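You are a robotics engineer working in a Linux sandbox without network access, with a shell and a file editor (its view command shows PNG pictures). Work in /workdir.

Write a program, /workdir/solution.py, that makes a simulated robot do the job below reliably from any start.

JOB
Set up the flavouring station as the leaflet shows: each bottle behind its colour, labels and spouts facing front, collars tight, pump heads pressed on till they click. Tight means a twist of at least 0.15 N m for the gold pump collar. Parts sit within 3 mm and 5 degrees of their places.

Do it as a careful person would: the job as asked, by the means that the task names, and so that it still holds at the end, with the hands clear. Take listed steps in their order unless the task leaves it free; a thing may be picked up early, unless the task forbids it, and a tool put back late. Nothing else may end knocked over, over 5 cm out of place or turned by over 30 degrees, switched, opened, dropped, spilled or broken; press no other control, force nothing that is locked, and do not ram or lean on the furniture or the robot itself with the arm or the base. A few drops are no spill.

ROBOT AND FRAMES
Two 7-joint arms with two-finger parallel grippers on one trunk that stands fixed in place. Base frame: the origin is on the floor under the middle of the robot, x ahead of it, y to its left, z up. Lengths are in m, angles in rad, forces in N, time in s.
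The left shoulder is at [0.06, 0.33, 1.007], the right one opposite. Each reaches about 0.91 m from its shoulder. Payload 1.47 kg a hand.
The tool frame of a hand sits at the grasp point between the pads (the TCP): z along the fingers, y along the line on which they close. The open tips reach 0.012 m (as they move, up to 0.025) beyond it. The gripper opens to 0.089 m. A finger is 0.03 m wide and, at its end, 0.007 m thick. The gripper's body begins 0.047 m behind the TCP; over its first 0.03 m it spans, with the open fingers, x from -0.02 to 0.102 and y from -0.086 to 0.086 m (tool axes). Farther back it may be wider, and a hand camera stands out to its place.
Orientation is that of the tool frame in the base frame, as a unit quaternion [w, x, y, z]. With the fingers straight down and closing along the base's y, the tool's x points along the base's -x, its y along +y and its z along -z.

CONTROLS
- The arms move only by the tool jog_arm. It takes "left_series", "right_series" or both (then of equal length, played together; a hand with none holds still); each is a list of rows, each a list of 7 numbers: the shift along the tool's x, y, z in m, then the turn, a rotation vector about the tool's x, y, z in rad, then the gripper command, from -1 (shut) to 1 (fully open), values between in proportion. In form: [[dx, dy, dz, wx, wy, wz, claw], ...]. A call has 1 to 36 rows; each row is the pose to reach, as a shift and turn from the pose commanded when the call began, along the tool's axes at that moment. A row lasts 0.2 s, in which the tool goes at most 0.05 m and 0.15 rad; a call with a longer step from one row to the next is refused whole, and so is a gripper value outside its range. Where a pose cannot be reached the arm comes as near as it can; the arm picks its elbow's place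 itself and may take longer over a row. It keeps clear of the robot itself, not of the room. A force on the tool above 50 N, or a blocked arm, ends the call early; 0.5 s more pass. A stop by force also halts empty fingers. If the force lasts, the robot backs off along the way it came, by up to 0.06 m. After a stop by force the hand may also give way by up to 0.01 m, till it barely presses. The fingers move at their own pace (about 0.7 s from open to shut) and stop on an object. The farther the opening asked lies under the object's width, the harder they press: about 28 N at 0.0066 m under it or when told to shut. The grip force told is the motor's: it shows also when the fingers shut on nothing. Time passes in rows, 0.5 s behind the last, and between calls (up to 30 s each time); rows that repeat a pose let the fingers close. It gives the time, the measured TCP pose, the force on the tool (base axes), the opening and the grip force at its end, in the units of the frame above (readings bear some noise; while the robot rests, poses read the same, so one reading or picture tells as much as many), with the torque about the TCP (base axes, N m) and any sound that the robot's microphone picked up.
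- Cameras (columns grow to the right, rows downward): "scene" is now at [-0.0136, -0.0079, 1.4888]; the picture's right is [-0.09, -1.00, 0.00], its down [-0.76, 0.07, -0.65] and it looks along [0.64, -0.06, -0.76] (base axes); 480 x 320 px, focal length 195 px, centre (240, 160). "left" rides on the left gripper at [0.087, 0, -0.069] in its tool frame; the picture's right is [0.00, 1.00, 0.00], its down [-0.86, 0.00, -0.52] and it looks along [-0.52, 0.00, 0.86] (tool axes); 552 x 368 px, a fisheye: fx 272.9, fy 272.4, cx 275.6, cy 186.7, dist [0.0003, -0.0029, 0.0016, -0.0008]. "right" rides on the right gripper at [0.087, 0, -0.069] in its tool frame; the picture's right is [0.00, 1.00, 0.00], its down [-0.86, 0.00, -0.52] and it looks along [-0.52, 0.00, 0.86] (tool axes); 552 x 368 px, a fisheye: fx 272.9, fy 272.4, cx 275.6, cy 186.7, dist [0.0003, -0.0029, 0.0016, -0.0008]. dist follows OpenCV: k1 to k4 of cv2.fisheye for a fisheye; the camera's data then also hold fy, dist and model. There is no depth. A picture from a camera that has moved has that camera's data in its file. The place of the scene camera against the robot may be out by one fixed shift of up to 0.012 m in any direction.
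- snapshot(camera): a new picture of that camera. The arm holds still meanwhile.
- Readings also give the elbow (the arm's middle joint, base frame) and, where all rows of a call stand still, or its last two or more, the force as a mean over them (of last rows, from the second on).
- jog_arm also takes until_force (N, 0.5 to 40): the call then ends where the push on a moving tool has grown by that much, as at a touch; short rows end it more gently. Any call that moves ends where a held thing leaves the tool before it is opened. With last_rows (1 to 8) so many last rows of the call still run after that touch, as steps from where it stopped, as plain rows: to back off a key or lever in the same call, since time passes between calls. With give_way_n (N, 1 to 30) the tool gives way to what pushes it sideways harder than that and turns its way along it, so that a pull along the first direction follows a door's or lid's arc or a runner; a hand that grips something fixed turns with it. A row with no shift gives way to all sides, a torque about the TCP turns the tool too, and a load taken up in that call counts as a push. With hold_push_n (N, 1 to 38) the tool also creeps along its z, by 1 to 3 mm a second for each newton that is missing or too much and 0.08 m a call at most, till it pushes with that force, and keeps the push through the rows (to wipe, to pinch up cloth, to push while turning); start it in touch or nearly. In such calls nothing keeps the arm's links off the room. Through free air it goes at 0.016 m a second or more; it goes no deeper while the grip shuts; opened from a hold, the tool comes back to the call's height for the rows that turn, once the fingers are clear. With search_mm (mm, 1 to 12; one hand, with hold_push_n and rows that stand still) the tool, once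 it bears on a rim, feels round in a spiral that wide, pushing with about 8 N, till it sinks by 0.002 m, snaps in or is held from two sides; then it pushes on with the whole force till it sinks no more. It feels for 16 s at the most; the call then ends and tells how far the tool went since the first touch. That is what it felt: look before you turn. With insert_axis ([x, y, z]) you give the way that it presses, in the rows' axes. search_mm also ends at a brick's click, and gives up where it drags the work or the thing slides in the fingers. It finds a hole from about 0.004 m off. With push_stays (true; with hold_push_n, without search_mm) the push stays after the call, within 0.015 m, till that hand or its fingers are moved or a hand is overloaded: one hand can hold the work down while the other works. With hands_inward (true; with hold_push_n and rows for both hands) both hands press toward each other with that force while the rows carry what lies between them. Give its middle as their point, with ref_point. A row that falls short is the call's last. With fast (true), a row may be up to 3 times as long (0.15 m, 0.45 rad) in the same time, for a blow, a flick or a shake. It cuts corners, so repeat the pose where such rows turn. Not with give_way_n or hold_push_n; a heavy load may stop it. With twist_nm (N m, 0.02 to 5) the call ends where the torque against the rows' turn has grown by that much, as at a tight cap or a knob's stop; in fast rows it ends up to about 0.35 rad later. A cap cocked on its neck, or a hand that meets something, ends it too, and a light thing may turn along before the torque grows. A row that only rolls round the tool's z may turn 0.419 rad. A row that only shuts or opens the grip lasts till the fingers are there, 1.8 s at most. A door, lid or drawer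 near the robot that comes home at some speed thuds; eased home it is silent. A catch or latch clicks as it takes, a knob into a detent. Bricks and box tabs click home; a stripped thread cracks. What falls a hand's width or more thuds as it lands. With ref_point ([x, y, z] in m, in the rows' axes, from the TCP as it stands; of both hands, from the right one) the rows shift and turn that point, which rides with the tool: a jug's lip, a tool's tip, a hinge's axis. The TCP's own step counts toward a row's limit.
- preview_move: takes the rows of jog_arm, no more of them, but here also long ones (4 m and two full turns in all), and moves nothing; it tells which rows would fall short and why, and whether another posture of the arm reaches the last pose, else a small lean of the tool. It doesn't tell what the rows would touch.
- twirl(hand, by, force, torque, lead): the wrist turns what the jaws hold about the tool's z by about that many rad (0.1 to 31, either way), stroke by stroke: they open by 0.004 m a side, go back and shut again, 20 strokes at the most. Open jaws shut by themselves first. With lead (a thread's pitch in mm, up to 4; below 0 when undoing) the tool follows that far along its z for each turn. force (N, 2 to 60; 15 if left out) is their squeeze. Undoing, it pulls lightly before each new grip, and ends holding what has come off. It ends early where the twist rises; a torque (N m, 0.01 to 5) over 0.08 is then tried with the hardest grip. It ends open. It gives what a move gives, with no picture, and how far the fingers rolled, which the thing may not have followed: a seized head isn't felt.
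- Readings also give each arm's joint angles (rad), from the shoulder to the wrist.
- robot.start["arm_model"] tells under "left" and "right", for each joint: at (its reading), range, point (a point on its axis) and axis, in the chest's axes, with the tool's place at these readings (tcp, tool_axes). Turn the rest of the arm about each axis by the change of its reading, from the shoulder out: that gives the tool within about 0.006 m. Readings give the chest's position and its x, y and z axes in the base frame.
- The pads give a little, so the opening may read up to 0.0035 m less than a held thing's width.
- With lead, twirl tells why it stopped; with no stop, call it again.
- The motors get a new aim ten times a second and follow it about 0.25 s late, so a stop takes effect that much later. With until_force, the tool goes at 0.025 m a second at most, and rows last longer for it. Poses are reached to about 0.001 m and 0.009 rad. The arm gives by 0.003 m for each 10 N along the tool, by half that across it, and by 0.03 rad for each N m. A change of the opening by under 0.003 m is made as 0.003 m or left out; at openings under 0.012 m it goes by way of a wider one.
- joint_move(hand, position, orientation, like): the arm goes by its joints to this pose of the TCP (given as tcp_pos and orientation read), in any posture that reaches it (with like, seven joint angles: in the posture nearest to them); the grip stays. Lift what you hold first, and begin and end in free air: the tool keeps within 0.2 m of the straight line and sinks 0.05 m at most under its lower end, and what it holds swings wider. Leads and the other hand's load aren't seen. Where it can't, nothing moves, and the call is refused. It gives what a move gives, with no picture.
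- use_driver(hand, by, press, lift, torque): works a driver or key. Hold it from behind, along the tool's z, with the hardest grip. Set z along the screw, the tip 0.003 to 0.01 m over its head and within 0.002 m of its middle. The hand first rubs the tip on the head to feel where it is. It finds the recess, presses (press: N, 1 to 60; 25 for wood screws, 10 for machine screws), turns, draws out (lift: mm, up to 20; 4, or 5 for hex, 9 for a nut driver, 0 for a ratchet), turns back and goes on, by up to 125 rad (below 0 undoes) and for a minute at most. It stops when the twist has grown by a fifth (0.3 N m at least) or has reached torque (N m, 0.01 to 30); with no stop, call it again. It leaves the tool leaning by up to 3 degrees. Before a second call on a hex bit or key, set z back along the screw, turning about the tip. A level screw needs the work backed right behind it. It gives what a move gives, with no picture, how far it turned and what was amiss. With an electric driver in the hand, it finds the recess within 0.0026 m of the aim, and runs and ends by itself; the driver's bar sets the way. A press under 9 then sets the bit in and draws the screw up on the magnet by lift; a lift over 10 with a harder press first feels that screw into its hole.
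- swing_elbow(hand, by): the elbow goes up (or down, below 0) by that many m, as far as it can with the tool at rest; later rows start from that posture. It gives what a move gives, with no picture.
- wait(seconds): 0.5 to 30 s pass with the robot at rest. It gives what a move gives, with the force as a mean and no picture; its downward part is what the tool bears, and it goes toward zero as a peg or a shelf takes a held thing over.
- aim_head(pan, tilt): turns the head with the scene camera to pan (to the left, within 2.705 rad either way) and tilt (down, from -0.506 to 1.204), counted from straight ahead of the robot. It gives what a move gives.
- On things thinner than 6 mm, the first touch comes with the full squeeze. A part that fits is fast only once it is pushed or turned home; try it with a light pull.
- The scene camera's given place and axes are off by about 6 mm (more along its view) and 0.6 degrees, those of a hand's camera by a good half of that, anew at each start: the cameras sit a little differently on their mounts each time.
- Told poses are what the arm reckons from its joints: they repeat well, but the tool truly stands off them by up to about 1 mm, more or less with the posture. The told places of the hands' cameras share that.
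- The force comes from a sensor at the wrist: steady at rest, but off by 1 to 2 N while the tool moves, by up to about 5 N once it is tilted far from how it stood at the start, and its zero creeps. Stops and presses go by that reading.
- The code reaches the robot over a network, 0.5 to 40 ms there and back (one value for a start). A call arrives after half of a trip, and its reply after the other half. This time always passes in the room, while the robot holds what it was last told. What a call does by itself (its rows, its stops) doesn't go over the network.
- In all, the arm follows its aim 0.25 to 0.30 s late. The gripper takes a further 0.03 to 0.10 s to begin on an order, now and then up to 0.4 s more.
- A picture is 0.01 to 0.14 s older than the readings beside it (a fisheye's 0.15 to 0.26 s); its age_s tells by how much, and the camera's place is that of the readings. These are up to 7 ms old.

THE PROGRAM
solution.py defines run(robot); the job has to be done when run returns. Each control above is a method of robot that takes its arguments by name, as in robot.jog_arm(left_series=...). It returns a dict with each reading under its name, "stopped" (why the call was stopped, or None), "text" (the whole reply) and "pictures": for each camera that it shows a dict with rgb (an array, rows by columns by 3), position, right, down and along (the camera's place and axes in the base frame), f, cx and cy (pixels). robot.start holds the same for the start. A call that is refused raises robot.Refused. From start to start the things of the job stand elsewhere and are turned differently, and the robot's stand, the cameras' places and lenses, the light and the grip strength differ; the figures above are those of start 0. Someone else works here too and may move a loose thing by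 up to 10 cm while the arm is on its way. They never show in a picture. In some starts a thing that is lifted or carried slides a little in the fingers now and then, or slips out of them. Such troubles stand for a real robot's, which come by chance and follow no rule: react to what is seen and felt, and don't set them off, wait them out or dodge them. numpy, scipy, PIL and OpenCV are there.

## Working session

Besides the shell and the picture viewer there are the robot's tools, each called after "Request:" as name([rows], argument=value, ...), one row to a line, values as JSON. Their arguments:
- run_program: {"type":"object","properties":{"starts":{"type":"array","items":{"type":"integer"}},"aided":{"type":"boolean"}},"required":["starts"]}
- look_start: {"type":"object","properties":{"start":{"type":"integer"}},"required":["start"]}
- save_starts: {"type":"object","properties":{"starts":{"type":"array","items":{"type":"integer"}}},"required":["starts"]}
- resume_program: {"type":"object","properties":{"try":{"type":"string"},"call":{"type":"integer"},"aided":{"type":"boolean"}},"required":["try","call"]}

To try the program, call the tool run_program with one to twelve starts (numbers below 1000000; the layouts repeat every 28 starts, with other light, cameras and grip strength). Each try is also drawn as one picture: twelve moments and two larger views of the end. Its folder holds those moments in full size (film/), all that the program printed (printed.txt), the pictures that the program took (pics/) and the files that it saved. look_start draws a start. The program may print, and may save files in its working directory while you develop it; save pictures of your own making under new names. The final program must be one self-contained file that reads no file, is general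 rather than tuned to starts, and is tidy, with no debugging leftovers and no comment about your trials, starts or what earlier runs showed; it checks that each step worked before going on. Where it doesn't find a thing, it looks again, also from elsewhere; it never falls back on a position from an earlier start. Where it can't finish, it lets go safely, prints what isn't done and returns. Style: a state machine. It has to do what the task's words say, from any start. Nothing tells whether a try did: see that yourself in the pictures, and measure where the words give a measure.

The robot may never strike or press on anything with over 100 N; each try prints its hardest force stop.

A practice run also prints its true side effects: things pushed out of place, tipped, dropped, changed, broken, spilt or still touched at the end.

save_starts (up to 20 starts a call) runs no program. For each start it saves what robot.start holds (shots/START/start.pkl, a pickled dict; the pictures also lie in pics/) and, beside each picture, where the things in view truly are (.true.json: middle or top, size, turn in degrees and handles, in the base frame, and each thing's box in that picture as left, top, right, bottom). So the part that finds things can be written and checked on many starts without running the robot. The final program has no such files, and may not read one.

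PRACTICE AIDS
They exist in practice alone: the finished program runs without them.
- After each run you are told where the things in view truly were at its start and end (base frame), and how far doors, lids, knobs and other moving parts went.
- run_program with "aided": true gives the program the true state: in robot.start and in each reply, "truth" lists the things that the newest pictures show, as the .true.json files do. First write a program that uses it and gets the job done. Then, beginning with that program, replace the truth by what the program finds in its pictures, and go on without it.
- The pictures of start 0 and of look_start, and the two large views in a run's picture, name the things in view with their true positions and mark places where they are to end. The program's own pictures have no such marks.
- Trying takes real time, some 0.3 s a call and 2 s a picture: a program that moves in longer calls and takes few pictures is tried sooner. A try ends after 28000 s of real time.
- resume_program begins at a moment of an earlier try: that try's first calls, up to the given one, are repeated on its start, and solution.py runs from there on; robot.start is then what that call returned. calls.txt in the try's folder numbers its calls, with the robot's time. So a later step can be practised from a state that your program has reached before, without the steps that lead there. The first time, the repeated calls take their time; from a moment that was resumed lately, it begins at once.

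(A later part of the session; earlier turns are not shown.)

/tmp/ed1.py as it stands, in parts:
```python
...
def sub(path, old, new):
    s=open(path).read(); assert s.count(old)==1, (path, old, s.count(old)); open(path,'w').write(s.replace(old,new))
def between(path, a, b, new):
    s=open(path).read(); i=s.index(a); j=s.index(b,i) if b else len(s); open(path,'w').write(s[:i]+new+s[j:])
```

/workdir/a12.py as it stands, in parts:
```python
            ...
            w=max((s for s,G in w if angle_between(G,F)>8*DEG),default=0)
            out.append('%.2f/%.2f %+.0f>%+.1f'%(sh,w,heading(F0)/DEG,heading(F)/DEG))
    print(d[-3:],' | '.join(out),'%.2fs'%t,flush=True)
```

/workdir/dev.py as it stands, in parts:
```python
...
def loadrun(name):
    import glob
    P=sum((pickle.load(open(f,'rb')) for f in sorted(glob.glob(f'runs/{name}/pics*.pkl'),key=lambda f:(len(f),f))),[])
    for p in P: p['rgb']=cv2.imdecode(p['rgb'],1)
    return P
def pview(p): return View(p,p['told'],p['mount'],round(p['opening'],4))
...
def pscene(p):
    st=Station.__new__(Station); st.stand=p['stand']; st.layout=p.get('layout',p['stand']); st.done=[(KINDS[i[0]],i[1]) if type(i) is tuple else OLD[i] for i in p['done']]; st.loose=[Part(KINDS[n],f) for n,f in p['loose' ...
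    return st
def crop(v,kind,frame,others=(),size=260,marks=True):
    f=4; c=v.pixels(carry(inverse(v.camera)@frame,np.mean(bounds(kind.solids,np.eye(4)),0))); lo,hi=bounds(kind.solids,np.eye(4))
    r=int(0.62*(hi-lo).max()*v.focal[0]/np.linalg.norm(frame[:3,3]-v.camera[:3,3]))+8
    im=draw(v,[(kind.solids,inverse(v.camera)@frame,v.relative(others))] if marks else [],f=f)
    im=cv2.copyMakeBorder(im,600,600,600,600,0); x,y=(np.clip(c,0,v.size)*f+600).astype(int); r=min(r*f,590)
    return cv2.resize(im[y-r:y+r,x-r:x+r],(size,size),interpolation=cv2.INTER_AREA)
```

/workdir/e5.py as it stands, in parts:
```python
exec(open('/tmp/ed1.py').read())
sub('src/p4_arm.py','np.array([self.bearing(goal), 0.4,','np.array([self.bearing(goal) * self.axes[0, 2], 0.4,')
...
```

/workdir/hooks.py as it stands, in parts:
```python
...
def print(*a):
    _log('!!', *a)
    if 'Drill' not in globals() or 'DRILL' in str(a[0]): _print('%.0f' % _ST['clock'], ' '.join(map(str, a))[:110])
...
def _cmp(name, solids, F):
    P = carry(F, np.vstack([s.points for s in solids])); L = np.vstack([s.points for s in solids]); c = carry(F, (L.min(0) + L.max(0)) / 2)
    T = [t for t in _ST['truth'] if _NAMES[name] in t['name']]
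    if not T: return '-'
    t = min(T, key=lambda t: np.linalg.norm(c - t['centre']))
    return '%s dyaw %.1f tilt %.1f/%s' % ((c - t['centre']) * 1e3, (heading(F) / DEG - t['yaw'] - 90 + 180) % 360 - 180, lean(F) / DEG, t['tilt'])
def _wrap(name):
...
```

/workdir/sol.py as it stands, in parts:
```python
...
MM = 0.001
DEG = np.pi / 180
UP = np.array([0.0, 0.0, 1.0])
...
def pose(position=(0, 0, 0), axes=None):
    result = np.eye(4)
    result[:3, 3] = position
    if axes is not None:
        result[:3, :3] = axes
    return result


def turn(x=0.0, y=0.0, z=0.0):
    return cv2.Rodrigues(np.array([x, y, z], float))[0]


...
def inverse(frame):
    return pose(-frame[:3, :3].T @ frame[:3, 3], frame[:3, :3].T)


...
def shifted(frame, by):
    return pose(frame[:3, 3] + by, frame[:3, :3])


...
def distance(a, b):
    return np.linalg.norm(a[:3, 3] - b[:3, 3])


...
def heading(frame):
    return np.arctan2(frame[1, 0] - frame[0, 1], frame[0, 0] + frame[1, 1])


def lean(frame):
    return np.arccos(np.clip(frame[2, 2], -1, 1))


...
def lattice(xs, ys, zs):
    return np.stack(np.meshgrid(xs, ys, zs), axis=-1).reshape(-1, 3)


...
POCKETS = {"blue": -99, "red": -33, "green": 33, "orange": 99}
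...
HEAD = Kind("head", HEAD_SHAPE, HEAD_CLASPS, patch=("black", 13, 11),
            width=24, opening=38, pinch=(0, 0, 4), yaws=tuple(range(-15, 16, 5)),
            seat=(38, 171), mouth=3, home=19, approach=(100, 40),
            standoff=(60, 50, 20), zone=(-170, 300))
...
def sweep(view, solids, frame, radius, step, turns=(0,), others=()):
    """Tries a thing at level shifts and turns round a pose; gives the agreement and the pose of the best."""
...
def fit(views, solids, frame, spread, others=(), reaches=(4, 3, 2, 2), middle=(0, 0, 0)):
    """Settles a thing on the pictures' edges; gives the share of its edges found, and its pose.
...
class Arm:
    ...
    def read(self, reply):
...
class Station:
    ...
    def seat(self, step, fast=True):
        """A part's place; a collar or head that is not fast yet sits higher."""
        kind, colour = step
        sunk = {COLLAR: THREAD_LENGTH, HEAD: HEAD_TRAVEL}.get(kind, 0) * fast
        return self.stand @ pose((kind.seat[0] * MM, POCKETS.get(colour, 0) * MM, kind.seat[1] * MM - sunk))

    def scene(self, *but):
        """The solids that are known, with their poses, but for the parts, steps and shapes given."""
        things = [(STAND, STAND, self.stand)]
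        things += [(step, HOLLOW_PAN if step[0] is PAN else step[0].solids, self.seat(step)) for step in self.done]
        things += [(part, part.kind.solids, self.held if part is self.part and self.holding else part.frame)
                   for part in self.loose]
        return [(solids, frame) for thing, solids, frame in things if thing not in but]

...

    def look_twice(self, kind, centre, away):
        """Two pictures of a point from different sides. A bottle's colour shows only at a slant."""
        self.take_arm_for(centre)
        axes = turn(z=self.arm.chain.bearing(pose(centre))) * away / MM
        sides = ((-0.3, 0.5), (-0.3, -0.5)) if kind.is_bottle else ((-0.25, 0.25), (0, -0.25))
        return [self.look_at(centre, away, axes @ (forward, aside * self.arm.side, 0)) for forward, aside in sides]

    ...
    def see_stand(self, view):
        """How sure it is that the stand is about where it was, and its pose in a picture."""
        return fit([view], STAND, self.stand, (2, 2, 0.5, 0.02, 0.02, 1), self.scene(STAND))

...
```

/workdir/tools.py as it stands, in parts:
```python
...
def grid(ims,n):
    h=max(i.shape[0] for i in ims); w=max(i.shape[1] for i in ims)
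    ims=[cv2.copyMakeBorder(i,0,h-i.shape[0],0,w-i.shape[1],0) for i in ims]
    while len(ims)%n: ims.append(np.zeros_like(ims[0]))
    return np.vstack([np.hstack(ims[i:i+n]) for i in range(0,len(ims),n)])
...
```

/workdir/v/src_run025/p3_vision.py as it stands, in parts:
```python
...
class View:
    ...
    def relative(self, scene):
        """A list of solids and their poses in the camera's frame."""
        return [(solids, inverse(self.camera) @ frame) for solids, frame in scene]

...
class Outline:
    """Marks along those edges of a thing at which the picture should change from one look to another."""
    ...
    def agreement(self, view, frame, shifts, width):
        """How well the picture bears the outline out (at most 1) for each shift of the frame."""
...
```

View /workdir/v/a.png

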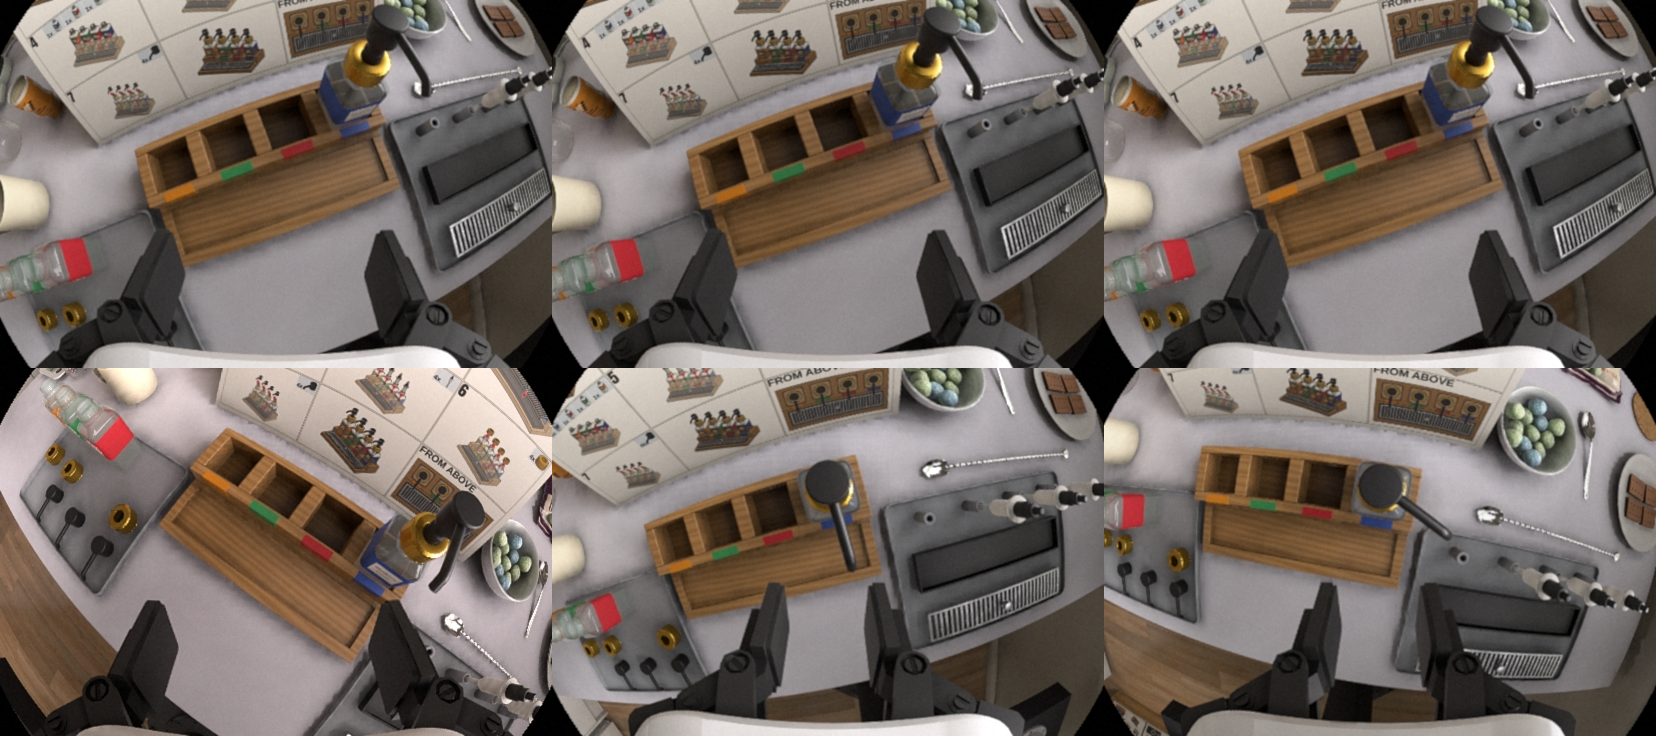

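```bash
cd /workdir && cat dev.py | cut -c1-220; cat src/p3_vision.py
```

```text
from tools import *
import sol as S
from sol import *
np.set_printoptions(precision=2,suppress=True,linewidth=200)
def campose(p): return pose(p['position'],Rotation.from_matrix(np.array([p[k] for k in('right','down','along')]).T).as_matrix())
def told(P,h):
    L=[inverse(pose(p['tcp'],p['R']))@campose(p) for p in P if p['cam']==h]
    return L[0]@screw(np.mean([unscrew(inverse(L[0])@l) for l in L],0))
def view(p,T,M=None): return View(p,T,T if M is None else M,p['opening'])
def tpose(t):
    return pose([*t['centre'][:2],t['foot_top_z'][0]],turn(z=(t['yaw']+90)*DEG))
def find_t(P,name):
    out={}
    for p in P:
        for t in p['truth'] or []:
            if name in t['name']: out[tuple(t['centre'])]=t
    return list(out.values())
def draw(v,items,f=3,roi=None,gamma=0.8,reach=2):
    im=up(np.ascontiguousarray(v.rgb[:,:,::-1]),f); im=(255*(im/255.)**gamma).astype(np.uint8)
    allp=[]
    for solids,frame,others in items:
        o=Outline(v,solids,frame,others); off,c=o.measure(v,reach); allp.append(o.pixels)
        for q,n,d,cc in zip(o.pixels,o.normals,off,c):
            a=((q+.5)*f-.5); col=(0,255,0) if cc>.5 and abs(d)<.5 else (0,255,255) if cc>.5 and abs(d)<1 else (0,0,255)
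            cv2.circle(im,tuple((a*16).astype(int)),16,col,-1,cv2.LINE_AA,4)
    if roi=='auto':
        q=np.vstack(allp)
        if len(q):
            a=np.maximum(q.min(0)-15,0).astype(int); b=(q.max(0)+15).astype(int); im=im[a[1]*f:b[1]*f,a[0]*f:b[0]*f]
    elif roi: im=im[roi[1]*f:roi[3]*f,roi[0]*f:roi[2]*f]
    return im
from scipy.spatial import cKDTree
def bundle(sights,makers,dims,dsig,groups,reaches=(5,4,3,2,2,2)):
    """sights: (view,makerkey,arg,[group keys],place(*xs),others(*xs)); makers[key](dims,arg)->solids; groups: key->sigma array"""
    dims=dict(dims); names=list(dsig); idx={}; n=len(names)
    for k,s in groups.items(): idx[k]=np.arange(n,n+len(s)); n+=len(s)
    sig=np.r_[[dsig[k] for k in names],np.concatenate([np.array(s,float) for s in groups.values()])]
    x=np.zeros(n); d0=dict(dims)
    for reach in reaches:
        cur={**d0,**{k:d0[k]+x[i]*sig[i] for i,k in enumerate(names)}}
        cache={}; rows=[]
        for v,mk,arg,gs,place,others in sights:
            if (mk,arg) not in cache:
                base=makers[mk](cur,arg); pert=[]
                P0=np.vstack([s.points for s in base]); T0=0
                for k in names:
                    sh=makers[mk]({**cur,k:cur[k]+0.1},arg); D=[]
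                    for a,b in zip(base,sh):
                        dd=np.zeros_like(a.points)
                        if True:
                            _,j=cKDTree(np.c_[b.points,0.01*np.abs(b.marks[1])]).query(np.c_[a.points,0.01*np.abs(a.marks[1])])
                            dd=b.points[j]-a.points; dd-=(dd*b.marks[1][j]).sum(1)[:,None]*b.marks[1][j]; dd[np.linalg.norm(dd,axis=1)>0.0003]=0
                        D.append(dd/0.1)
                    pert.append(np.vstack(D))
                cache[mk,arg]=base,cKDTree(P0),pert
            base,tree,pert=cache[mk,arg]
            xs=lambda x:[x[idx[g]]*sig[idx[g]] for g in gs]
            F=place(*xs(x)); o=Outline(v,base,F,others(*xs(x)))
            if len(o.points)<5: continue
            off,c=o.measure(v,reach); j=tree.query(o.points)[1]
            f=lambda F,P:((v.pixels(carry(F,P))-o.pixels)*o.normals).sum(1)
            cols=[];J=[]
            for i,k in enumerate(names): cols.append(i); J.append(f(F,o.points+pert[i][j]*0.01)/0.01*sig[i])
            for g in gs:
                for i in idx[g]:
                    y=x.copy(); y[i]+=0.01; cols.append(i); J.append(f(place(*xs(y)),o.points)/0.01)
            rows.append((np.array(cols),np.array(J).T,-off,c*min(1,40/len(c))/.09,mk))
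        x0=x.copy()
        for scale in (reach,reach/2,reach/4,reach/4):
            H=np.eye(n); g=np.zeros(n); st={}
            for cols,J,r,w,mk in rows:
                e=r+J@(x-x0)[cols]; ww=w/(1+(e/scale)**2)**2
                H[np.ix_(cols,cols)]+=J.T@(ww[:,None]*J); g[cols]+=J.T@(ww*(J@x0[cols]-r)); st.setdefault(mk,[]).append(np.abs(e[w>0]))
            x=np.linalg.solve(H,g)
    sd=np.sqrt(np.diag(np.linalg.inv(H)))*sig
    print({k:'%.2f±%.2f'%(d0[k]+x[i]*sig[i],sd[i]) for i,k in enumerate(names)})
    print({k:(round(np.median(np.concatenate(e)),2),round((np.concatenate(e)<1).mean(),2)) for k,e in st.items()})
    return {**d0,**{k:d0[k]+x[i]*sig[i] for i,k in enumerate(names)}},{k:x[i]*sig[i] for k,i in idx.items()}
def loadrun(name):
    import glob
    P=sum((pickle.load(open(f,'rb')) for f in sorted(glob.glob(f'runs/{name}/pics*.pkl'),key=lambda f:(len(f),f))),[])
    for p in P: p['rgb']=cv2.imdecode(p['rgb'],1)
    return P
def pview(p): return View(p,p['told'],p['mount'],round(p['opening'],4))
KINDS={k.name:k for k in [PAN,GRATE,PUMP,COLLAR,HEAD,*BOTTLES.values()]}
def show(name,idx,out='v/a.png',n=2,f=1.5):
    P=loadrun(name); cv2.imwrite(out,grid([up(bgr(P[i]),f) for i in idx],n))
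_C=['orange','green','red','blue']; OLD=[(PAN,None),(GRATE,None)]+[(BOTTLES[c],c) for c in _C]+[(k,c) for k in SETS for c in _C]
def pscene(p):
    st=Station.__new__(Station); st.stand=p['stand']; st.layout=p.get('layout',p['stand']); st.done=[(KINDS[i[0]],i[1]) if type(i) is tuple else OLD[i] for i in p['done']]; st.loose=[Part(KINDS[n],f) for n,f in p['loose'
    return st
def crop(v,kind,frame,others=(),size=260,marks=True):
    f=4; c=v.pixels(carry(inverse(v.camera)@frame,np.mean(bounds(kind.solids,np.eye(4)),0))); lo,hi=bounds(kind.solids,np.eye(4))
    r=int(0.62*(hi-lo).max()*v.focal[0]/np.linalg.norm(frame[:3,3]-v.camera[:3,3]))+8
    im=draw(v,[(kind.solids,inverse(v.camera)@frame,v.relative(others))] if marks else [],f=f)
    im=cv2.copyMakeBorder(im,600,600,600,600,0); x,y=(np.clip(c,0,v.size)*f+600).astype(int); r=min(r*f,590)
    return cv2.resize(im[y-r:y+r,x-r:x+r],(size,size),interpolation=cv2.INTER_AREA)


# ---------------------------------------------------------------- seeing

def ribs(grey):
    """High where fine stripes cover an area, low at single edges."""
    ripple = cv2.GaussianBlur(np.abs(grey - cv2.GaussianBlur(grey, (0, 0), 2)), (0, 0), 1.5)
    return cv2.medianBlur((150 * np.tanh(ripple / 10)).astype(np.uint8), 25).astype(np.float32)


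LOOKS = {
    "black": lambda r, g, b: -(r + g + b) / 3,
    "pit": lambda r, g, b: -(r + g + b) / 1.5,
    "white": lambda r, g, b: (r + g + b) / 3,
    "wood": lambda r, g, b: r - b,
    "gold": lambda r, g, b: np.minimum(r, 1.4 * g) - b,
    "orange": lambda r, g, b: 3 * np.minimum(r - g, g - b),
    "green": lambda r, g, b: g - np.maximum(r, b) + (g - r) / 2,
    "red": lambda r, g, b: r - g - np.abs(g - b),
    "blue": lambda r, g, b: b - np.maximum(r, g) + (b - r) / 2,
    "ribbed": lambda r, g, b: ribs(g),
    "shiny": lambda r, g, b: 0 * r,
    None: lambda r, g, b: 0 * r,
}
LOOK = {look: index for index, look in enumerate(LOOKS)}


def camera_pose(picture):
    axes = np.array([picture[key] for key in ("right", "down", "along")]).T
    return pose(picture["position"], Rotation.from_matrix(axes).as_matrix())


class View:
    """One picture of a hand camera, with a map for each look that is high where that look is."""

    def __init__(self, picture, told_mount, mount, opening):
        self.tool = camera_pose(picture) @ inverse(told_mount)
        self.camera = self.tool @ mount
        self.opening = opening
        self.focal = np.array([picture["f"], picture["fy"]])
        self.centre = np.array([picture["cx"], picture["cy"]]) - 0.5
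        self.bend = np.r_[picture["dist"][::-1], 1]
        self.rgb = picture["rgb"]
        self.size = np.array(self.rgb.shape[1::-1])
        rgb = cv2.GaussianBlur(self.rgb.astype(np.float32), (0, 0), 0.6)
        few = rgb[::4, ::4].reshape(-1, 3)
        grey = few[(few.min(1) > 0.7 * few.max(1)) & (few.min(1) > 50) & (few.max(1) < 250)]
        if len(grey) > 100:
            rgb /= np.median(grey / grey.mean(1, keepdims=True), axis=0)
        self.maps = np.array([look(*cv2.split(rgb)) for look in LOOKS.values()])
        self.free = self.free_area(finger_shape(opening), inverse(mount))

    def free_area(self, solids, frame):
        """The pixels inside the lens's circle that the hand does not cover."""
        covered = np.ones(self.rgb.shape[:2], np.uint8)
        cv2.circle(covered, tuple(map(int, self.centre)), int(0.98 * self.focal[0]), 0, -1)
        covered[:2] = covered[int(0.89 * self.size[1]):] = covered[:, :2] = covered[:, -2:] = 1
        for solid in solids:
            pixels = self.pixels(carry(frame, solid.points)).round().astype(np.int32)
            cv2.fillConvexPoly(covered, cv2.convexHull(pixels), 1)
        return cv2.dilate(covered, np.ones((5, 5))) == 0

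    def with_fingers(self):
        other = copy(self)
        other.free = self.free_area([], None)
        return other

    def relative(self, scene):
        """A list of solids and their poses in the camera's frame."""
        return [(solids, inverse(self.camera) @ frame) for solids, frame in scene]

    def pixels(self, points):
        """Where points of the camera's frame lie in the picture."""
        across = np.hypot(points[..., 0], points[..., 1]) + 1e-9
        angle = np.arctan2(across, points[..., 2])
        scale = angle * np.polyval(self.bend, angle ** 2) / across
        return self.centre + self.focal * points[..., :2] * scale[..., None]

    def rays(self, pixels):
        flat = (pixels - self.centre) / self.focal
        bent = np.linalg.norm(flat, axis=-1, keepdims=True) + 1e-9
        angle = bent / np.polyval(self.bend, bent ** 2)
        return np.concatenate([flat / bent * np.sin(angle), np.cos(angle)], axis=-1)

    def shows(self, pixels):
        nearest = np.clip(pixels + 0.5, 0, self.size - 1).astype(int)
        return self.free[nearest[..., 1], nearest[..., 0]]

    def sample(self, looks, pixels):
        pixels = np.clip(pixels, 0, self.size - 1.001)
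        corner = pixels.astype(int)
        (u, v), (a, b) = np.moveaxis(corner, -1, 0), np.moveaxis(pixels - corner, -1, 0)
        return ((1 - b) * ((1 - a) * self.maps[looks, v, u] + a * self.maps[looks, v, u + 1])
                + b * ((1 - a) * self.maps[looks, v + 1, u] + a * self.maps[looks, v + 1, u + 1]))

    def light(self, pixels):
        return self.sample(LOOK["white"], pixels) + 20


def cast(scene, rays):
    """Depth and look of what each ray meets first. The scene lists (solids, pose in the camera's frame)."""
    depths, looks = np.full(len(rays), np.inf), np.full(len(rays), LOOK[None])
    for solids, frame in scene:
        eye, local = inverse(frame)[:3, 3], rays @ frame[:3, :3]
        for solid in solids:
            depth = solid.entry(eye, local)
            looks[depth < depths] = LOOK[solid.look]
            depths = np.minimum(depth, depths)
    return depths, looks


def thinned(keep, most):
    chosen = np.flatnonzero(keep)
    return chosen[np.linspace(0, len(chosen) - 1, min(len(chosen), most)).astype(int)]


class Outline:
    """Marks along those edges of a thing at which the picture should change from one look to another."""

    def __init__(self, view, solids, frame, others=(), most=400):
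        eye = inverse(frame)[:3, 3]
        points, tangents, normals_a, normals_b = np.concatenate([solid.marks for solid in solids], axis=1)
        front_a, front_b = (((eye - points) * normals).sum(1) > 0 for normals in (normals_a, normals_b))
        keep = (front_a != front_b) | (front_a & ((normals_a * normals_b).sum(1) < 0.8))
        keep = thinned(keep & view.shows(view.pixels(carry(frame, points))), 3 * most)
        points, tangents = points[keep], tangents[keep]
        pixels, normals, length = self.lines(view, frame, points, tangents)
        probes = view.rays(np.vstack([pixels + k * normals for k in (0, -0.4, 0.4, -2, 2)]))
        depths, looks = (values.reshape(5, -1) for values in cast([(solids, frame), *others], probes))
        ranges = np.linalg.norm(carry(frame, points), axis=1)
        keep = (depths[0] > ranges - 0.7 * MM) & (length > 0.3 * view.focal[0] * MM / ranges)
        keep = thinned(keep & (looks[1] != looks[2]) & (looks[1:3] == looks[3:]).all(0), most)
        self.points, self.tangents = points[keep], tangents[keep]
        self.pixels, self.normals = pixels[keep], normals[keep]
        self.inner, self.outer = looks[1:3, keep]
        self.leeway = np.clip(0.7 * MM * view.focal[0] / ranges[keep], 1, 2)
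        self.either_way = np.minimum(self.inner, self.outer) == LOOK["shiny"]
        self.inner[self.either_way] = LOOK["white"]
        crowding = np.exp(6 * ((self.normals @ self.normals.T) ** 2 - 1)).sum(1) ** -0.6
        self.weights = crowding / (crowding.sum() + 1e-9) * min(1, len(keep) / 15)

    @staticmethod
    def lines(view, frame, points, tangents):
        pixels = view.pixels(carry(frame, points))
        along = view.pixels(carry(frame, points + MM * tangents)) - pixels
        return pixels, unit(along) @ [[0, 1], [-1, 0]], np.linalg.norm(along, axis=1)

    def signal(self, view, pixels):
        """What should fall across each mark, from its inner side to its outer."""
        return view.sample(self.inner, pixels) - view.sample(self.outer, pixels)

    def measure(self, view, reach):
        """Looks for each mark's edge within reach pixels; gives its offset along the normal and its clearness."""
        steps = np.arange(-reach - 1, reach + 1.01, 0.5)
        lines = self.pixels + steps[:, None, None] * self.normals
        aside = self.normals @ [[0, 1], [-1, 0]]
        profile = sum(self.signal(view, lines + k * aside) for k in (-1, 0, 1)) / 3
        fall = profile[:-2] - profile[2:]
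        fall = np.where(self.either_way, np.abs(fall), fall)
        peak = (fall[1:-1] >= fall[:-2]) & (fall[1:-1] > fall[2:])
        best = (np.where(peak, fall[1:-1], 0) * np.exp(-0.5 * (steps[2:-2, None] / reach) ** 2)).argmax(0)
        marks = np.arange(len(best))
        before, at, after = (fall[best + k, marks] for k in range(3))
        offsets = steps[best + 2] + 0.25 * (after - before) / np.maximum(2 * at - before - after, 1e-6)
        clearness = np.clip(at / view.light(self.pixels) / 0.06 - 0.2, 0, 1) * peak[best, marks]
        return np.where(clearness > 0, offsets, 0), clearness

    def agreement(self, view, frame, shifts, width):
        """How well the picture bears the outline out (at most 1) for each shift of the frame."""
        _, normals, _ = self.lines(view, frame, self.points, self.tangents)
        pixels = view.pixels(carry(frame, self.points) + shifts[:, None])
        fall = self.signal(view, pixels - width * normals) - self.signal(view, pixels + width * normals)
        fall = np.where(self.either_way, np.abs(fall), fall)
        shown = view.shows(pixels) * self.weights
        return (np.tanh(fall / view.light(pixels) / 0.2) * shown).sum(1) / np.maximum(shown.sum(1), 0.8)


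def refine(sights, spread, reaches=(5, 3, 2, 2)):
    """Fits parameters so that modelled edges fall on the pictures' edges.

    Each sight is (view, solids, place, others): place(x) is the thing's pose in the camera's frame and others
    the scene round it. Spread is how far each parameter is expected to lie from zero.
    Gives the parameters and, for each sight, the share of marks that found their edge."""
    spread = np.array(spread, float)
    x = np.zeros(len(spread))
    for reach in reaches:
        outlines = [Outline(view, solids, place(x * spread), others) for view, solids, place, others in sights]
        found = [outline.measure(sight[0], reach) for outline, sight in zip(outlines, sights)]
        clear = np.concatenate([clearness for _, clearness in found])
        trust = np.concatenate([np.full(len(c), min(1, 40 / max(len(c), 1)) / 0.3 ** 2) for _, c in found])

        def misses(x):
            return np.concatenate([
                ((view.pixels(carry(place(x * spread), marks.points)) - marks.pixels) * marks.normals).sum(1) - offsets
                for (view, _, place, _), marks, (offsets, _) in zip(sights, outlines, found)])
        start, miss = x, misses(x)
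        slopes = np.array([(misses(x + 0.01 * step) - miss) / 0.01 for step in np.eye(len(x))]).T
        for scale in (reach, reach / 2, reach / 3, reach / 4, reach / 4):
            weights = trust * clear / (1 + ((miss + slopes @ (x - start)) / scale) ** 2) ** 2
            normal = slopes.T @ (weights[:, None] * slopes) + np.eye(len(x))
            x = np.linalg.solve(normal, slopes.T @ (weights * (slopes @ start - miss)))
    close = np.abs(misses(x)) < np.concatenate([o.leeway for o in outlines])
    hits = np.split(clear * close, np.cumsum([len(o.points) for o in outlines])[:-1])
    return x * spread, [h @ o.weights for h, o in zip(hits, outlines)]


def sweep(view, solids, frame, radius, step, turns=(0,), others=()):
    """Tries a thing at level shifts and turns round a pose; gives the agreement and the pose of the best."""
    to_camera = inverse(view.camera)
    outline = Outline(view, solids, to_camera @ frame, view.relative(others), most=90)
    if len(outline.points) < 10:
        return 0.0, frame
    grid = np.arange(-radius, radius + step / 2, step)
    shifts = lattice(grid, grid, [0])
    width = max(1.2, 0.7 * step * view.focal[0] / np.linalg.norm(frame[:3, 3] - view.camera[:3, 3]))
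    frames = [pose(frame[:3, 3], turn(z=angle) @ frame[:3, :3]) for angle in turns]
    scores = np.array([outline.agreement(view, to_camera @ f, shifts @ to_camera[:3, :3].T, width) for f in frames])
    which, where = np.unravel_index(scores.argmax(), scores.shape)
    return scores[which, where], shifted(frames[which], shifts[where])


def fit(views, solids, frame, spread, others=(), reaches=(4, 3, 2, 2), middle=(0, 0, 0)):
    """Settles a thing on the pictures' edges; gives the share of its edges found, and its pose.
    Spread is how far it may shift along and turn about its own axes (mm, degrees), at its middle."""
    def moved(x):
        return frame @ pose(x[:3]) @ pivot(middle, turn(*x[3:]))
    sights = [(view, solids, lambda x, view=view: inverse(view.camera) @ moved(x), view.relative(others))
              for view in views]
    x, shares = refine(sights, np.multiply(spread, [MM] * 3 + [DEG] * 3), reaches)
    return np.mean(shares), moved(x)


def in_sight(view, solids, frame, others):
    """Whether a picture would show enough of a thing to judge by."""
    return len(Outline(view, solids, inverse(view.camera) @ frame, view.relative(others)).points) >= 14


def search(view, solids, centre, radius, yaws, most):
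    """The likeliest poses of an upright thing whose foot is level with the centre and within the radius of it."""
    points = np.vstack([solid.points for solid in solids if solid.look])
    arm = np.linalg.norm(points[:, :2], axis=1).max()
    step, cell = (6 * MM, 48 * MM) if arm > 0.1 else (3 * MM, 30 * MM)
    turns = np.arange(-15 * DEG, 15.1 * DEG, min(1.3 * step / arm, 10 * DEG)) if yaws else [0]
    grid = np.arange(-radius, radius + cell, 2 * cell)
    spots = [centre + (x, y, 0) for x in grid for y in grid if np.hypot(x, y) < radius + cell]
    found = sorted((sweep(view, solids, pose(spot, turn(z=yaw * DEG)), cell, step, turns)
                    for spot in spots for yaw in yaws or [0]), key=lambda item: -item[0])
    poses = []
    for score, frame in found:
        if score > 0.4 and all(distance(frame, other) > 15 * MM for other in poses):
            poses.append(frame)
    return poses[:most]


def patchiness(view, kind, points):
    """How clearly (at most 1) a picture shows a round patch of a kind's look and size at each point."""
    look, radius, _ = kind.patch
    local = carry(inverse(view.camera), points)
    pixels, sizes = view.pixels(local)[:, None], radius * MM * view.focal[0] / np.linalg.norm(local, axis=1)
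    rings = sizes[:, None, None] * [turn(z=angle * DEG)[0, :2] for angle in range(0, 360, 30)]
    inner, outer = (view.sample(LOOK[look], pixels + share * rings) for share in (0.7, 1.5))
    return np.tanh((inner - outer) / view.light(pixels + 1.5 * rings) / 0.3).mean(1) * view.shows(pixels[:, 0])


def find_patches(views, kind, points, known, most):
    """The points at which all pictures show a patch of a kind that none of the known things accounts for."""
    scores = np.ones(len(points))
    for view in views:
        scores = np.minimum(scores, patchiness(view, kind, points))
        points, scores = points[scores > 0.3], scores[scores > 0.3]
    for view in views:
        local = carry(inverse(view.camera), points)
        depths = cast(view.relative(known), unit(local))[0]
        alike = cast(view.relative([thing for thing in known if thing[0] is kind.solids]), unit(local))[0]
        scores[(depths < np.linalg.norm(local, axis=1)) | np.isfinite(alike)] = 0
    scores[gaps(known, points) < 6 * MM] = 0
    found = []
    while len(found) < most and scores.max(initial=0) > 0:
        found.append(points[scores.argmax()])
        scores[np.linalg.norm(points - found[-1], axis=1) < 2.5 * kind.patch[1] * MM] = 0
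    return found


def tint(views, kind, frame, others):
    """How well (at most 1) the pictures show a bottle's colour where it belongs on the bottle, and only there."""
    look, across, due, shown = LOOK[kind.patch[0]], np.arange(-21, 22, 7), [], []
    for view in views:
        local = inverse(view.camera) @ frame
        rays = unit(carry(local, MM * lattice(across, across, np.arange(25, 110, 6))))
        (depths, looks), pixels = cast([(kind.solids, local)], rays), view.pixels(rays)
        open_to_view = view.shows(pixels) & (depths < cast(view.relative(others), rays)[0])
        due += list(looks[open_to_view] == look)
        shown += list((view.sample(look, pixels) / view.light(pixels))[open_to_view])
    if sum(due) < 20:
        return 0.0
    coloured = np.greater(shown, max(0.17, 0.35 * np.median(np.compress(due, shown))))
    return (coloured & due).sum() / (coloured | due).sum()


def contrast(view, frame):
    """How much lighter than its top a pump's body is in a picture."""
    top, body = (view.light(view.pixels(carry(inverse(view.camera) @ frame, MM * lattice([0], [0], np.arange(*span)))))
                 for span in ((120, 138), (82, 110)))
    return np.percentile(body, 20) / np.median(top)


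def likeness(views, kind, frame, others):
    """How well (at most 1) a part's surfaces look as they should."""
    if kind.is_bottle:
        return min(tint(views, kind, frame, others) / 0.85, 1)
    if kind is PUMP and lean(frame) > 25 * DEG:
        return np.clip(max(contrast(view, frame) for view in views) - 1.1, 0, 1)
    return 1


def attitudes(kind):
    """Turns that cover the ways in which a part can lie."""
    if kind.corner:
        return [turn(z=yaw * DEG) @ turn(x=roll * DEG) @ turn(y=pitch * DEG)
                for yaw in range(-90, 90, 3) for roll in (-5, 0, 5) for pitch in (-20, 0, 20)]
    return [turn(z=yaw) @ turn(y=slant * DEG) @ turn(z=spin * DEG)
            for slant in range(0, 109 if kind is PUMP else 181, 18)
            for yaw in np.linspace(0, 2 * np.pi, 1 + int(20 * np.sin(slant * DEG)), endpoint=False)
            for spin in (range(0, 360, 18) if kind.yaws else [0])]


def oddness(frame):
    """A handicap for a part that neither stands nor lies flat."""
    return 0.08 * abs(np.sin(2 * lean(frame)))


def plausible(kind, frame, others, table):
    """Whether a part could rest in a pose: on something, and inside nothing but a hole that is meant for it."""
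    points = cloud([(kind.solids, frame)])
    spaces, heights = gaps(others, points), points[:, 2] - table
    if kind.is_bottle and lean(frame) > 135 * DEG and heights.min() > 3 * MM:
        return False
    in_hole = heights < 21 * MM if kind.corner else (kind.is_bottle or kind is PUMP) and lean(frame) < 25 * DEG
    sunk = np.mean((spaces < -4 * MM) & np.logical_not(in_hole))
    return heights.min() > -5 * MM and min(heights.min(), spaces.min()) < 14 * MM and sunk < 0.1


def find_pose(views, kind, point, others, table):
    """How sure it is that a part lies with its patch near a point, in whatever way, and its pose."""
    middle, leeway = kind.patch[2] * MM * UP, max(0.45 * kind.patch[1], 6) * MM
    across, step = np.linspace(-leeway, leeway, 5), max(leeway, 8 * MM)
    sight = np.mean([view.camera[:3, 3] for view in views], axis=0) - point
    aside, guesses = lattice(across, across, [0]), []
    for axes in attitudes(kind):
        frame, scores = pose(point - axes @ middle, axes), 0
        rises = np.arange(max(table + 2 * MM - foot(kind.solids, frame), -4 * step), 4.1 * step, step)[:6]
        if len(rises):
            shifts = np.vstack([aside + sight * rise / sight[2] for rise in rises])
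            for view in views:
                to_camera = inverse(view.camera)
                outline = Outline(view, kind.afar or kind.detail or kind.solids, to_camera @ frame, most=50)
                scores += outline.agreement(view, to_camera @ frame, shifts @ to_camera[:3, :3].T, 3)
            guesses.append((scores.max() / len(views) - oddness(frame), shifted(frame, shifts[scores.argmax()])))
    spread = (4, 4, 4, 12, 12, 12 if kind.yaws else 0.01)
    found = [fit(views, kind.detail or kind.solids, frame, spread, others, (7, 5, 3, 2, 2), middle)
             for _, frame in sorted(guesses, key=by_first)[-50:]]
    return max(((share * likeness(views, kind, frame, others), frame) for share, frame in found
                if plausible(kind, frame, others, table)),
               key=lambda item: item[0] - oddness(item[1]), default=(0, pose(point)))


def fit_fingers(views, mount):
    """The shift of a camera on its mount at which the pictures show the open fingers."""
    fingers, across = finger_shape(views[0].opening), np.arange(-9, 9.1, 1.5)
    shifts = MM * lattice(across, across, 2 * across)
    scores = sum(Outline(view, fingers, inverse(mount)).agreement(view, inverse(mount), shifts, 2.5) for view in views)
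    return pose(-shifts[scores.argmax()])
```

```bash
cd /workdir && cat > a14.py <<'EOF'
from dev import *
P=loadrun('025_start5'); ims=[]
for i in (32,34):
    p=P[i]; st=pscene(p); v=pview(p); step=(HEAD,'blue'); seat=st.seat(step); others=st.scene(*[q for q in st.loose if distance(q.frame,seat)<.01])
    ims.append(crop(v,HEAD,seat,others,400))
    for rad in (3,5,7):
        g=sweep(v,HEAD.solids,seat,rad*MM,2*MM,np.arange(-4,4.1,4)*DEG,others); sh,F=fit([v],HEAD.solids,g[1],(3,3,.5,.1,.1,4),others,middle=4*MM*UP)
        print(i,rad,round(g[0],2),round(sh,2),(F-seat)[:3,3]*1e3,heading(F)/DEG)
    ims.append(crop(v,HEAD,F,others,400))
    sh,F=fit([v],HEAD.solids,F,(3,3,3,5,5,4),others,middle=4*MM*UP); print('free',sh,(F-seat)[:3,3]*1e3,heading(F)/DEG,lean(F)/DEG)
    ims.append(crop(v,HEAD,F,others,400))
    print('stand',(st.see_stand(v)[1]-st.stand)[:3,3]*1e3)
cv2.imwrite('v/a.png',grid(ims,3))
EOF
OMP_NUM_THREADS=1 python3 a14.py
```

```text
32 3 0.82 0.53 [ 1.1  -0.3  -0.17] -1.5525635403731928
32 5 0.82 0.53 [ 1.1  -0.3  -0.17] -1.5525635403731928
32 7 0.82 0.53 [ 1.1  -0.3  -0.17] -1.5525635403731928
free 0.6327677612386994 [ 2.59 -1.93 -2.06] -2.109169431917878 5.779730232964773
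stand [ 0.19 -0.46 -0.38]
34 3 0.88 0.91 [-0.62  1.    0.26] 0.8472195478070645
34 5 0.88 0.91 [-0.62  1.    0.26] 0.8472195478070645
34 7 0.88 0.91 [-0.62  1.    0.26] 0.8472195478070645
free 0.9626472322669609 [0.05 0.26 2.37] 0.3163006892820626 3.0881717411225815
stand [ 0.36 -0.06  0.13]
```

View /workdir/v/a.png

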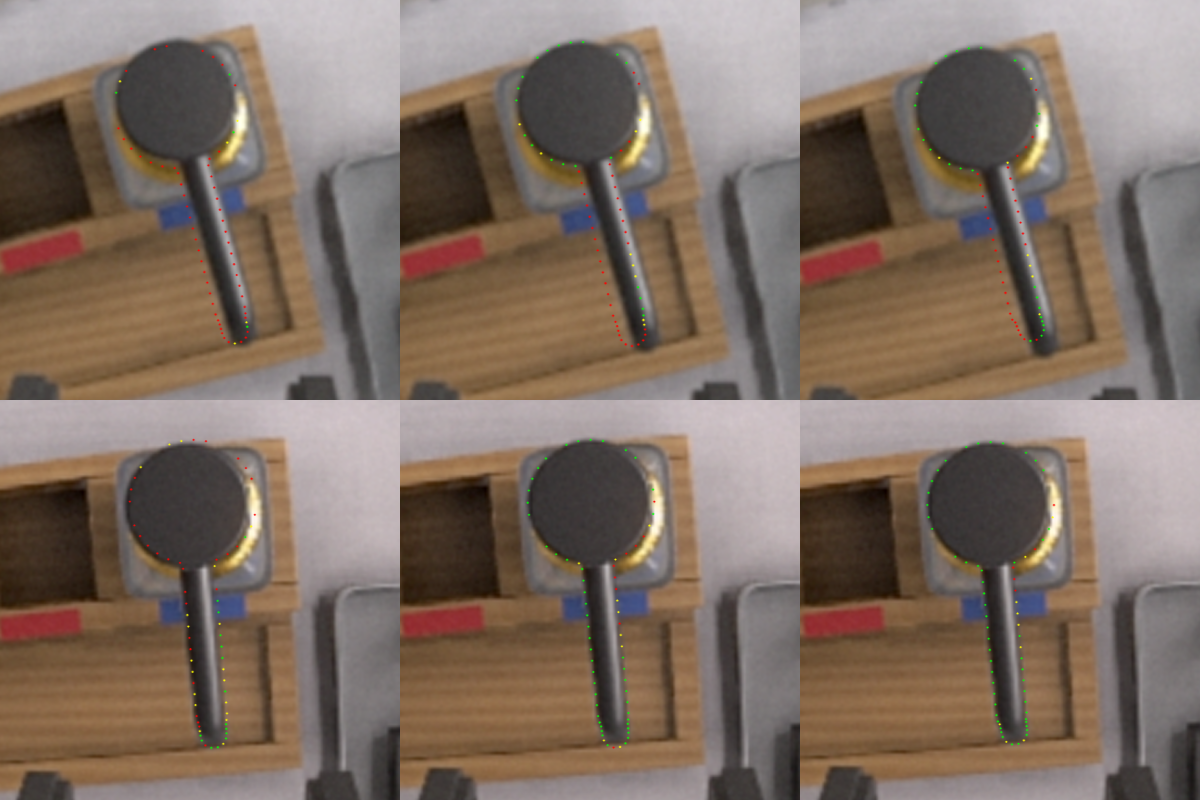

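```bash
cd /workdir && cat > a15.py <<'EOF'
from dev import *
import glob,sys
def scan(v,frame,radius,others,step=12,tstep=4):
    out=[]
    for yaw in sorted(range(-180,180,step),key=abs):
        a,g=sweep(v,HEAD.solids,frame@pose(axes=turn(z=yaw*DEG)),radius,2*MM,np.arange(-4,4.1,tstep)*DEG,others)
        sh,F=fit([v],HEAD.solids,g,(3,3,.5,.1,.1,4),others,middle=4*MM*UP); out.append((a,sh,heading(F)/DEG))
    return np.array(out)
def rep(tag,o,true):
    ok=np.abs(o[:,2]-true)<6; m=(o[:,0]+o[:,1])/2
    f=lambda k:'%.2f/%.2f'%(k[ok].max(initial=0),k[~ok].max())
    print(tag,'agree',f(o[:,0]),'share',f(o[:,1]),'mean',f(m),'yaw %.1f'%o[m.argmax(),2],flush=True)
for run in sys.argv[1:]:
    P=loadrun(run)
    for i,p in enumerate(P):
        if p['step'] is None and p['tag']=='look_twice':
            st=pscene(p); v=pview(p); c=min(POCKETS,key=lambda c:np.linalg.norm(st.seat((HEAD,c))[:3,3]-p['note'])); seat=st.seat((HEAD,c))
            rep('%s %d audit'%(run,i),scan(v,seat,3*MM,st.scene((HEAD,c))),0)
        elif p['tag']=='verify' and p['part'][0]=='head':
            st=pscene(p); v=pview(p); seat=p['part'][1]; o=scan(v,seat,3*MM,st.scene(*[q for q in st.loose if distance(q.frame,seat)<.01]))
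            rep('%s %d verify'%(run,i),o,o[(o[:,0]+o[:,1]).argmax(),2])
EOF
(OMP_NUM_THREADS=1 python3 a15.py 025_start4 025_start5 025_start12 023_start124 023_start125 > /tmp/o1 &  OMP_NUM_THREADS=1 python3 a15.py 023_start126 023_start127 023_start128 > /tmp/o2; wait); cat /tmp/o1 /tmp/o2
```

```text
025_start4 28 verify agree 0.84/0.68 share 0.86/0.66 mean 0.85/0.66 yaw 14.5
025_start4 29 verify agree 0.94/0.64 share 0.96/0.71 mean 0.95/0.67 yaw -0.6
025_start5 32 verify agree 0.82/0.82 share 0.59/0.66 mean 0.71/0.67 yaw -96.2
025_start5 33 verify agree 0.89/0.72 share 0.86/0.63 mean 0.87/0.60 yaw 64.4
025_start5 34 verify agree 0.88/0.76 share 0.91/0.65 mean 0.90/0.69 yaw 0.8
025_start12 28 verify agree 0.92/0.77 share 0.97/0.65 mean 0.95/0.70 yaw -8.7
025_start12 29 verify agree 0.93/0.78 share 0.96/0.68 mean 0.94/0.70 yaw -0.1
023_start124 92 audit agree 0.72/0.68 share 0.68/0.66 mean 0.70/0.65 yaw -0.7
023_start124 93 audit agree 0.82/0.63 share 0.81/0.58 mean 0.82/0.61 yaw -1.4
023_start124 94 audit agree 0.49/0.54 share 0.43/0.60 mean 0.46/0.51 yaw -30.2
023_start124 95 audit agree 0.76/0.73 share 0.74/0.64 mean 0.75/0.68 yaw 0.3
023_start124 96 audit agree 0.59/0.60 share 0.50/0.53 mean 0.55/0.55 yaw 73.3
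023_start124 97 audit agree 0.85/0.72 share 0.83/0.69 mean 0.84/0.69 yaw -0.1
023_start124 98 audit agree 0.88/0.69 share 0.81/0.67 mean 0.84/0.66 yaw 2.8
023_start124 99 audit agree 0.72/0.78 share 0.68/0.65 mean 0.70/0.71 yaw 175.4
023_start125 96 audit agree 0.64/0.66 share 0.71/0.61 mean 0.68/0.61 yaw 1.3
023_start125 97 audit agree 0.91/0.66 share 0.89/0.69 mean 0.90/0.68 yaw 0.4
023_start125 98 audit agree 0.57/0.61 share 0.63/0.58 mean 0.60/0.58 yaw 1.1
023_start125 99 audit agree 0.83/0.72 share 0.85/0.67 mean 0.84/0.69 yaw -0.0
023_start125 100 audit agree 0.51/0.60 share 0.50/0.61 mean 0.50/0.57 yaw 68.6
023_start125 101 audit agree 0.82/0.72 share 0.86/0.72 mean 0.84/0.71 yaw 0.3
023_start125 102 audit agree 0.74/0.75 share 0.78/0.73 mean 0.76/0.71 yaw 0.3
023_start125 103 audit agree 0.92/0.77 share 0.93/0.78 mean 0.92/0.77 yaw 1.1
023_start126 92 audit agree 0.60/0.67 share 0.58/0.68 mean 0.59/0.67 yaw 76.8
023_start126 93 audit agree 0.92/0.69 share 0.89/0.63 mean 0.90/0.63 yaw -0.4
023_start126 94 audit agree 0.77/0.66 share 0.69/0.70 mean 0.69/0.67 yaw -0.7
023_start126 95 audit agree 0.81/0.78 share 0.84/0.69 mean 0.82/0.72 yaw 1.6
023_start126 96 audit agree 0.86/0.82 share 0.88/0.65 mean 0.87/0.74 yaw 0.4
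023_start126 97 audit agree 0.82/0.78 share 0.82/0.71 mean 0.82/0.70 yaw 1.4
023_start126 98 audit agree 0.85/0.75 share 0.86/0.76 mean 0.86/0.75 yaw -1.6
023_start126 99 audit agree 0.93/0.74 share 0.85/0.67 mean 0.89/0.68 yaw -0.4
023_start127 92 audit agree 0.74/0.69 share 0.61/0.64 mean 0.67/0.65 yaw -1.2
023_start127 93 audit agree 0.80/0.73 share 0.83/0.69 mean 0.81/0.71 yaw -0.5
023_start127 94 audit agree 0.90/0.74 share 0.91/0.69 mean 0.90/0.71 yaw -0.2
023_start127 95 audit agree 0.82/0.74 share 0.70/0.65 mean 0.76/0.69 yaw 1.0
023_start127 96 audit agree 0.78/0.72 share 0.80/0.66 mean 0.79/0.67 yaw -1.0
023_start127 97 audit agree 0.87/0.75 share 0.67/0.63 mean 0.77/0.65 yaw -0.1
023_start127 98 audit agree 0.76/0.72 share 0.59/0.65 mean 0.67/0.68 yaw -72.8
023_start127 99 audit agree 0.90/0.72 share 0.89/0.65 mean 0.89/0.68 yaw 0.2
023_start128 136 audit agree 0.68/0.75 share 0.57/0.59 mean 0.62/0.65 yaw 118.3
023_start128 137 audit agree 0.86/0.72 share 0.76/0.65 mean 0.81/0.69 yaw -0.3
023_start128 138 audit agree 0.87/0.71 share 0.85/0.65 mean 0.86/0.65 yaw -0.4
023_start128 139 audit agree 0.76/0.65 share 0.72/0.60 mean 0.74/0.59 yaw 1.0
023_start128 140 audit agree 0.84/0.73 share 0.81/0.72 mean 0.82/0.72 yaw -1.3
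023_start128 141 audit agree 0.83/0.78 share 0.80/0.65 mean 0.81/0.68 yaw 0.1
023_start128 142 audit agree 0.78/0.62 share 0.85/0.63 mean 0.82/0.62 yaw -0.9
023_start128 143 audit agree 0.87/0.75 share 0.82/0.69 mean 0.85/0.72 yaw 0.0
```

```bash
cd /workdir && python3 - <<'EOF'
exec(open('/tmp/ed1.py').read())
between('src/p3_vision.py','def sweep(view,','def fit(views','''def sweep(views, solids, frame, radius, step, turns=(0,), others=()):
    """Tries a thing at level shifts and turns round a pose; gives the agreement and the pose of the best."""
    grid = np.arange(-radius, radius + step / 2, step)
    shifts = lattice(grid, grid, [0])
    frames = [pose(frame[:3, 3], turn(z=angle) @ frame[:3, :3]) for angle in turns]
    scores = np.zeros((len(frames), len(shifts)))
    for view in views:
        to_camera = inverse(view.camera)
        outline = Outline(view, solids, to_camera @ frame, view.relative(others), most=90)
        width = max(1.2, 0.7 * step * view.focal[0] / np.linalg.norm(frame[:3, 3] - view.camera[:3, 3]))
        if len(outline.points) >= 10:
            scores += [outline.agreement(view, to_camera @ f, shifts @ to_camera[:3, :3].T, width) for f in frames]
    if not scores.any():
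        return 0.0, frame
    which, where = np.unravel_index(scores.argmax(), scores.shape)
    return scores[which, where] / len(views), shifted(frames[which], shifts[where])


''')
sub('src/p3_vision.py','sweep(view, solids, pose(spot','sweep([view], solids, pose(spot')
EOF
grep -n "sweep(\|recognise(" src/*.py; cat /tmp/ed1.py; sed -n '/^def sweep/,/^def fit/p' src/p3_vision.py
```

```text
src/p3_vision.py:207:def sweep(views, solids, frame, radius, step, turns=(0,), others=()):
src/p3_vision.py:249:    found = sorted((sweep([view], solids, pose(spot, turn(z=yaw * DEG)), cell, step, turns)
src/p6_job.py:162:    def recognise(self, view, kind, frame, radius, others):
src/p6_job.py:167:            frame = sweep(view, kind.afar, frame, radius, 2 * MM, turns, others)[1]
src/p6_job.py:168:            frame = sweep(view, kind.solids, frame, 8 * MM, MM, turns, others)[1]
src/p6_job.py:175:            guess = sweep(view, kind.solids, frame @ pose(axes=turn(z=yaw * DEG)), radius, 2 * MM, turns, others)[1]
src/p6_job.py:188:        found = [self.recognise(view, kind, frame, 4 * MM, [])
src/p6_job.py:224:                and self.recognise(view, other.kind, other.frame, 4 * MM, self.scene(other))[0] < 0.45]
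src/p6_job.py:376:        share, frame = self.recognise(arm.view(), kind, part.frame, (4 if kind is PAN else 10) * MM, self.scene(part))
src/p6_job.py:650:                share, frame = self.recognise(arm.view(), kind, seat, 3 * MM, others)
import re
def sub(path, old, new):
    s=open(path).read(); assert s.count(old)==1, (path, old, s.count(old)); open(path,'w').write(s.replace(old,new))
def between(path, a, b, new):
    s=open(path).read(); i=s.index(a); j=s.index(b,i) if b else len(s); open(path,'w').write(s[:i]+new+s[j:])
def sweep(views, solids, frame, radius, step, turns=(0,), others=()):
    """Tries a thing at level shifts and turns round a pose; gives the agreement and the pose of the best."""
    grid = np.arange(-radius, radius + step / 2, step)
    shifts = lattice(grid, grid, [0])
    frames = [pose(frame[:3, 3], turn(z=angle) @ frame[:3, :3]) for angle in turns]
    scores = np.zeros((len(frames), len(shifts)))
    for view in views:
        to_camera = inverse(view.camera)
        outline = Outline(view, solids, to_camera @ frame, view.relative(others), most=90)
        width = max(1.2, 0.7 * step * view.focal[0] / np.linalg.norm(frame[:3, 3] - view.camera[:3, 3]))
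        if len(outline.points) >= 10:
            scores += [outline.agreement(view, to_camera @ f, shifts @ to_camera[:3, :3].T, width) for f in frames]
    if not scores.any():
        return 0.0, frame
    which, where = np.unravel_index(scores.argmax(), scores.shape)
    return scores[which, where] / len(views), shifted(frames[which], shifts[where])


def fit(views, solids, frame, spread, others=(), reaches=(4, 3, 2, 2), middle=(0, 0, 0)):
```

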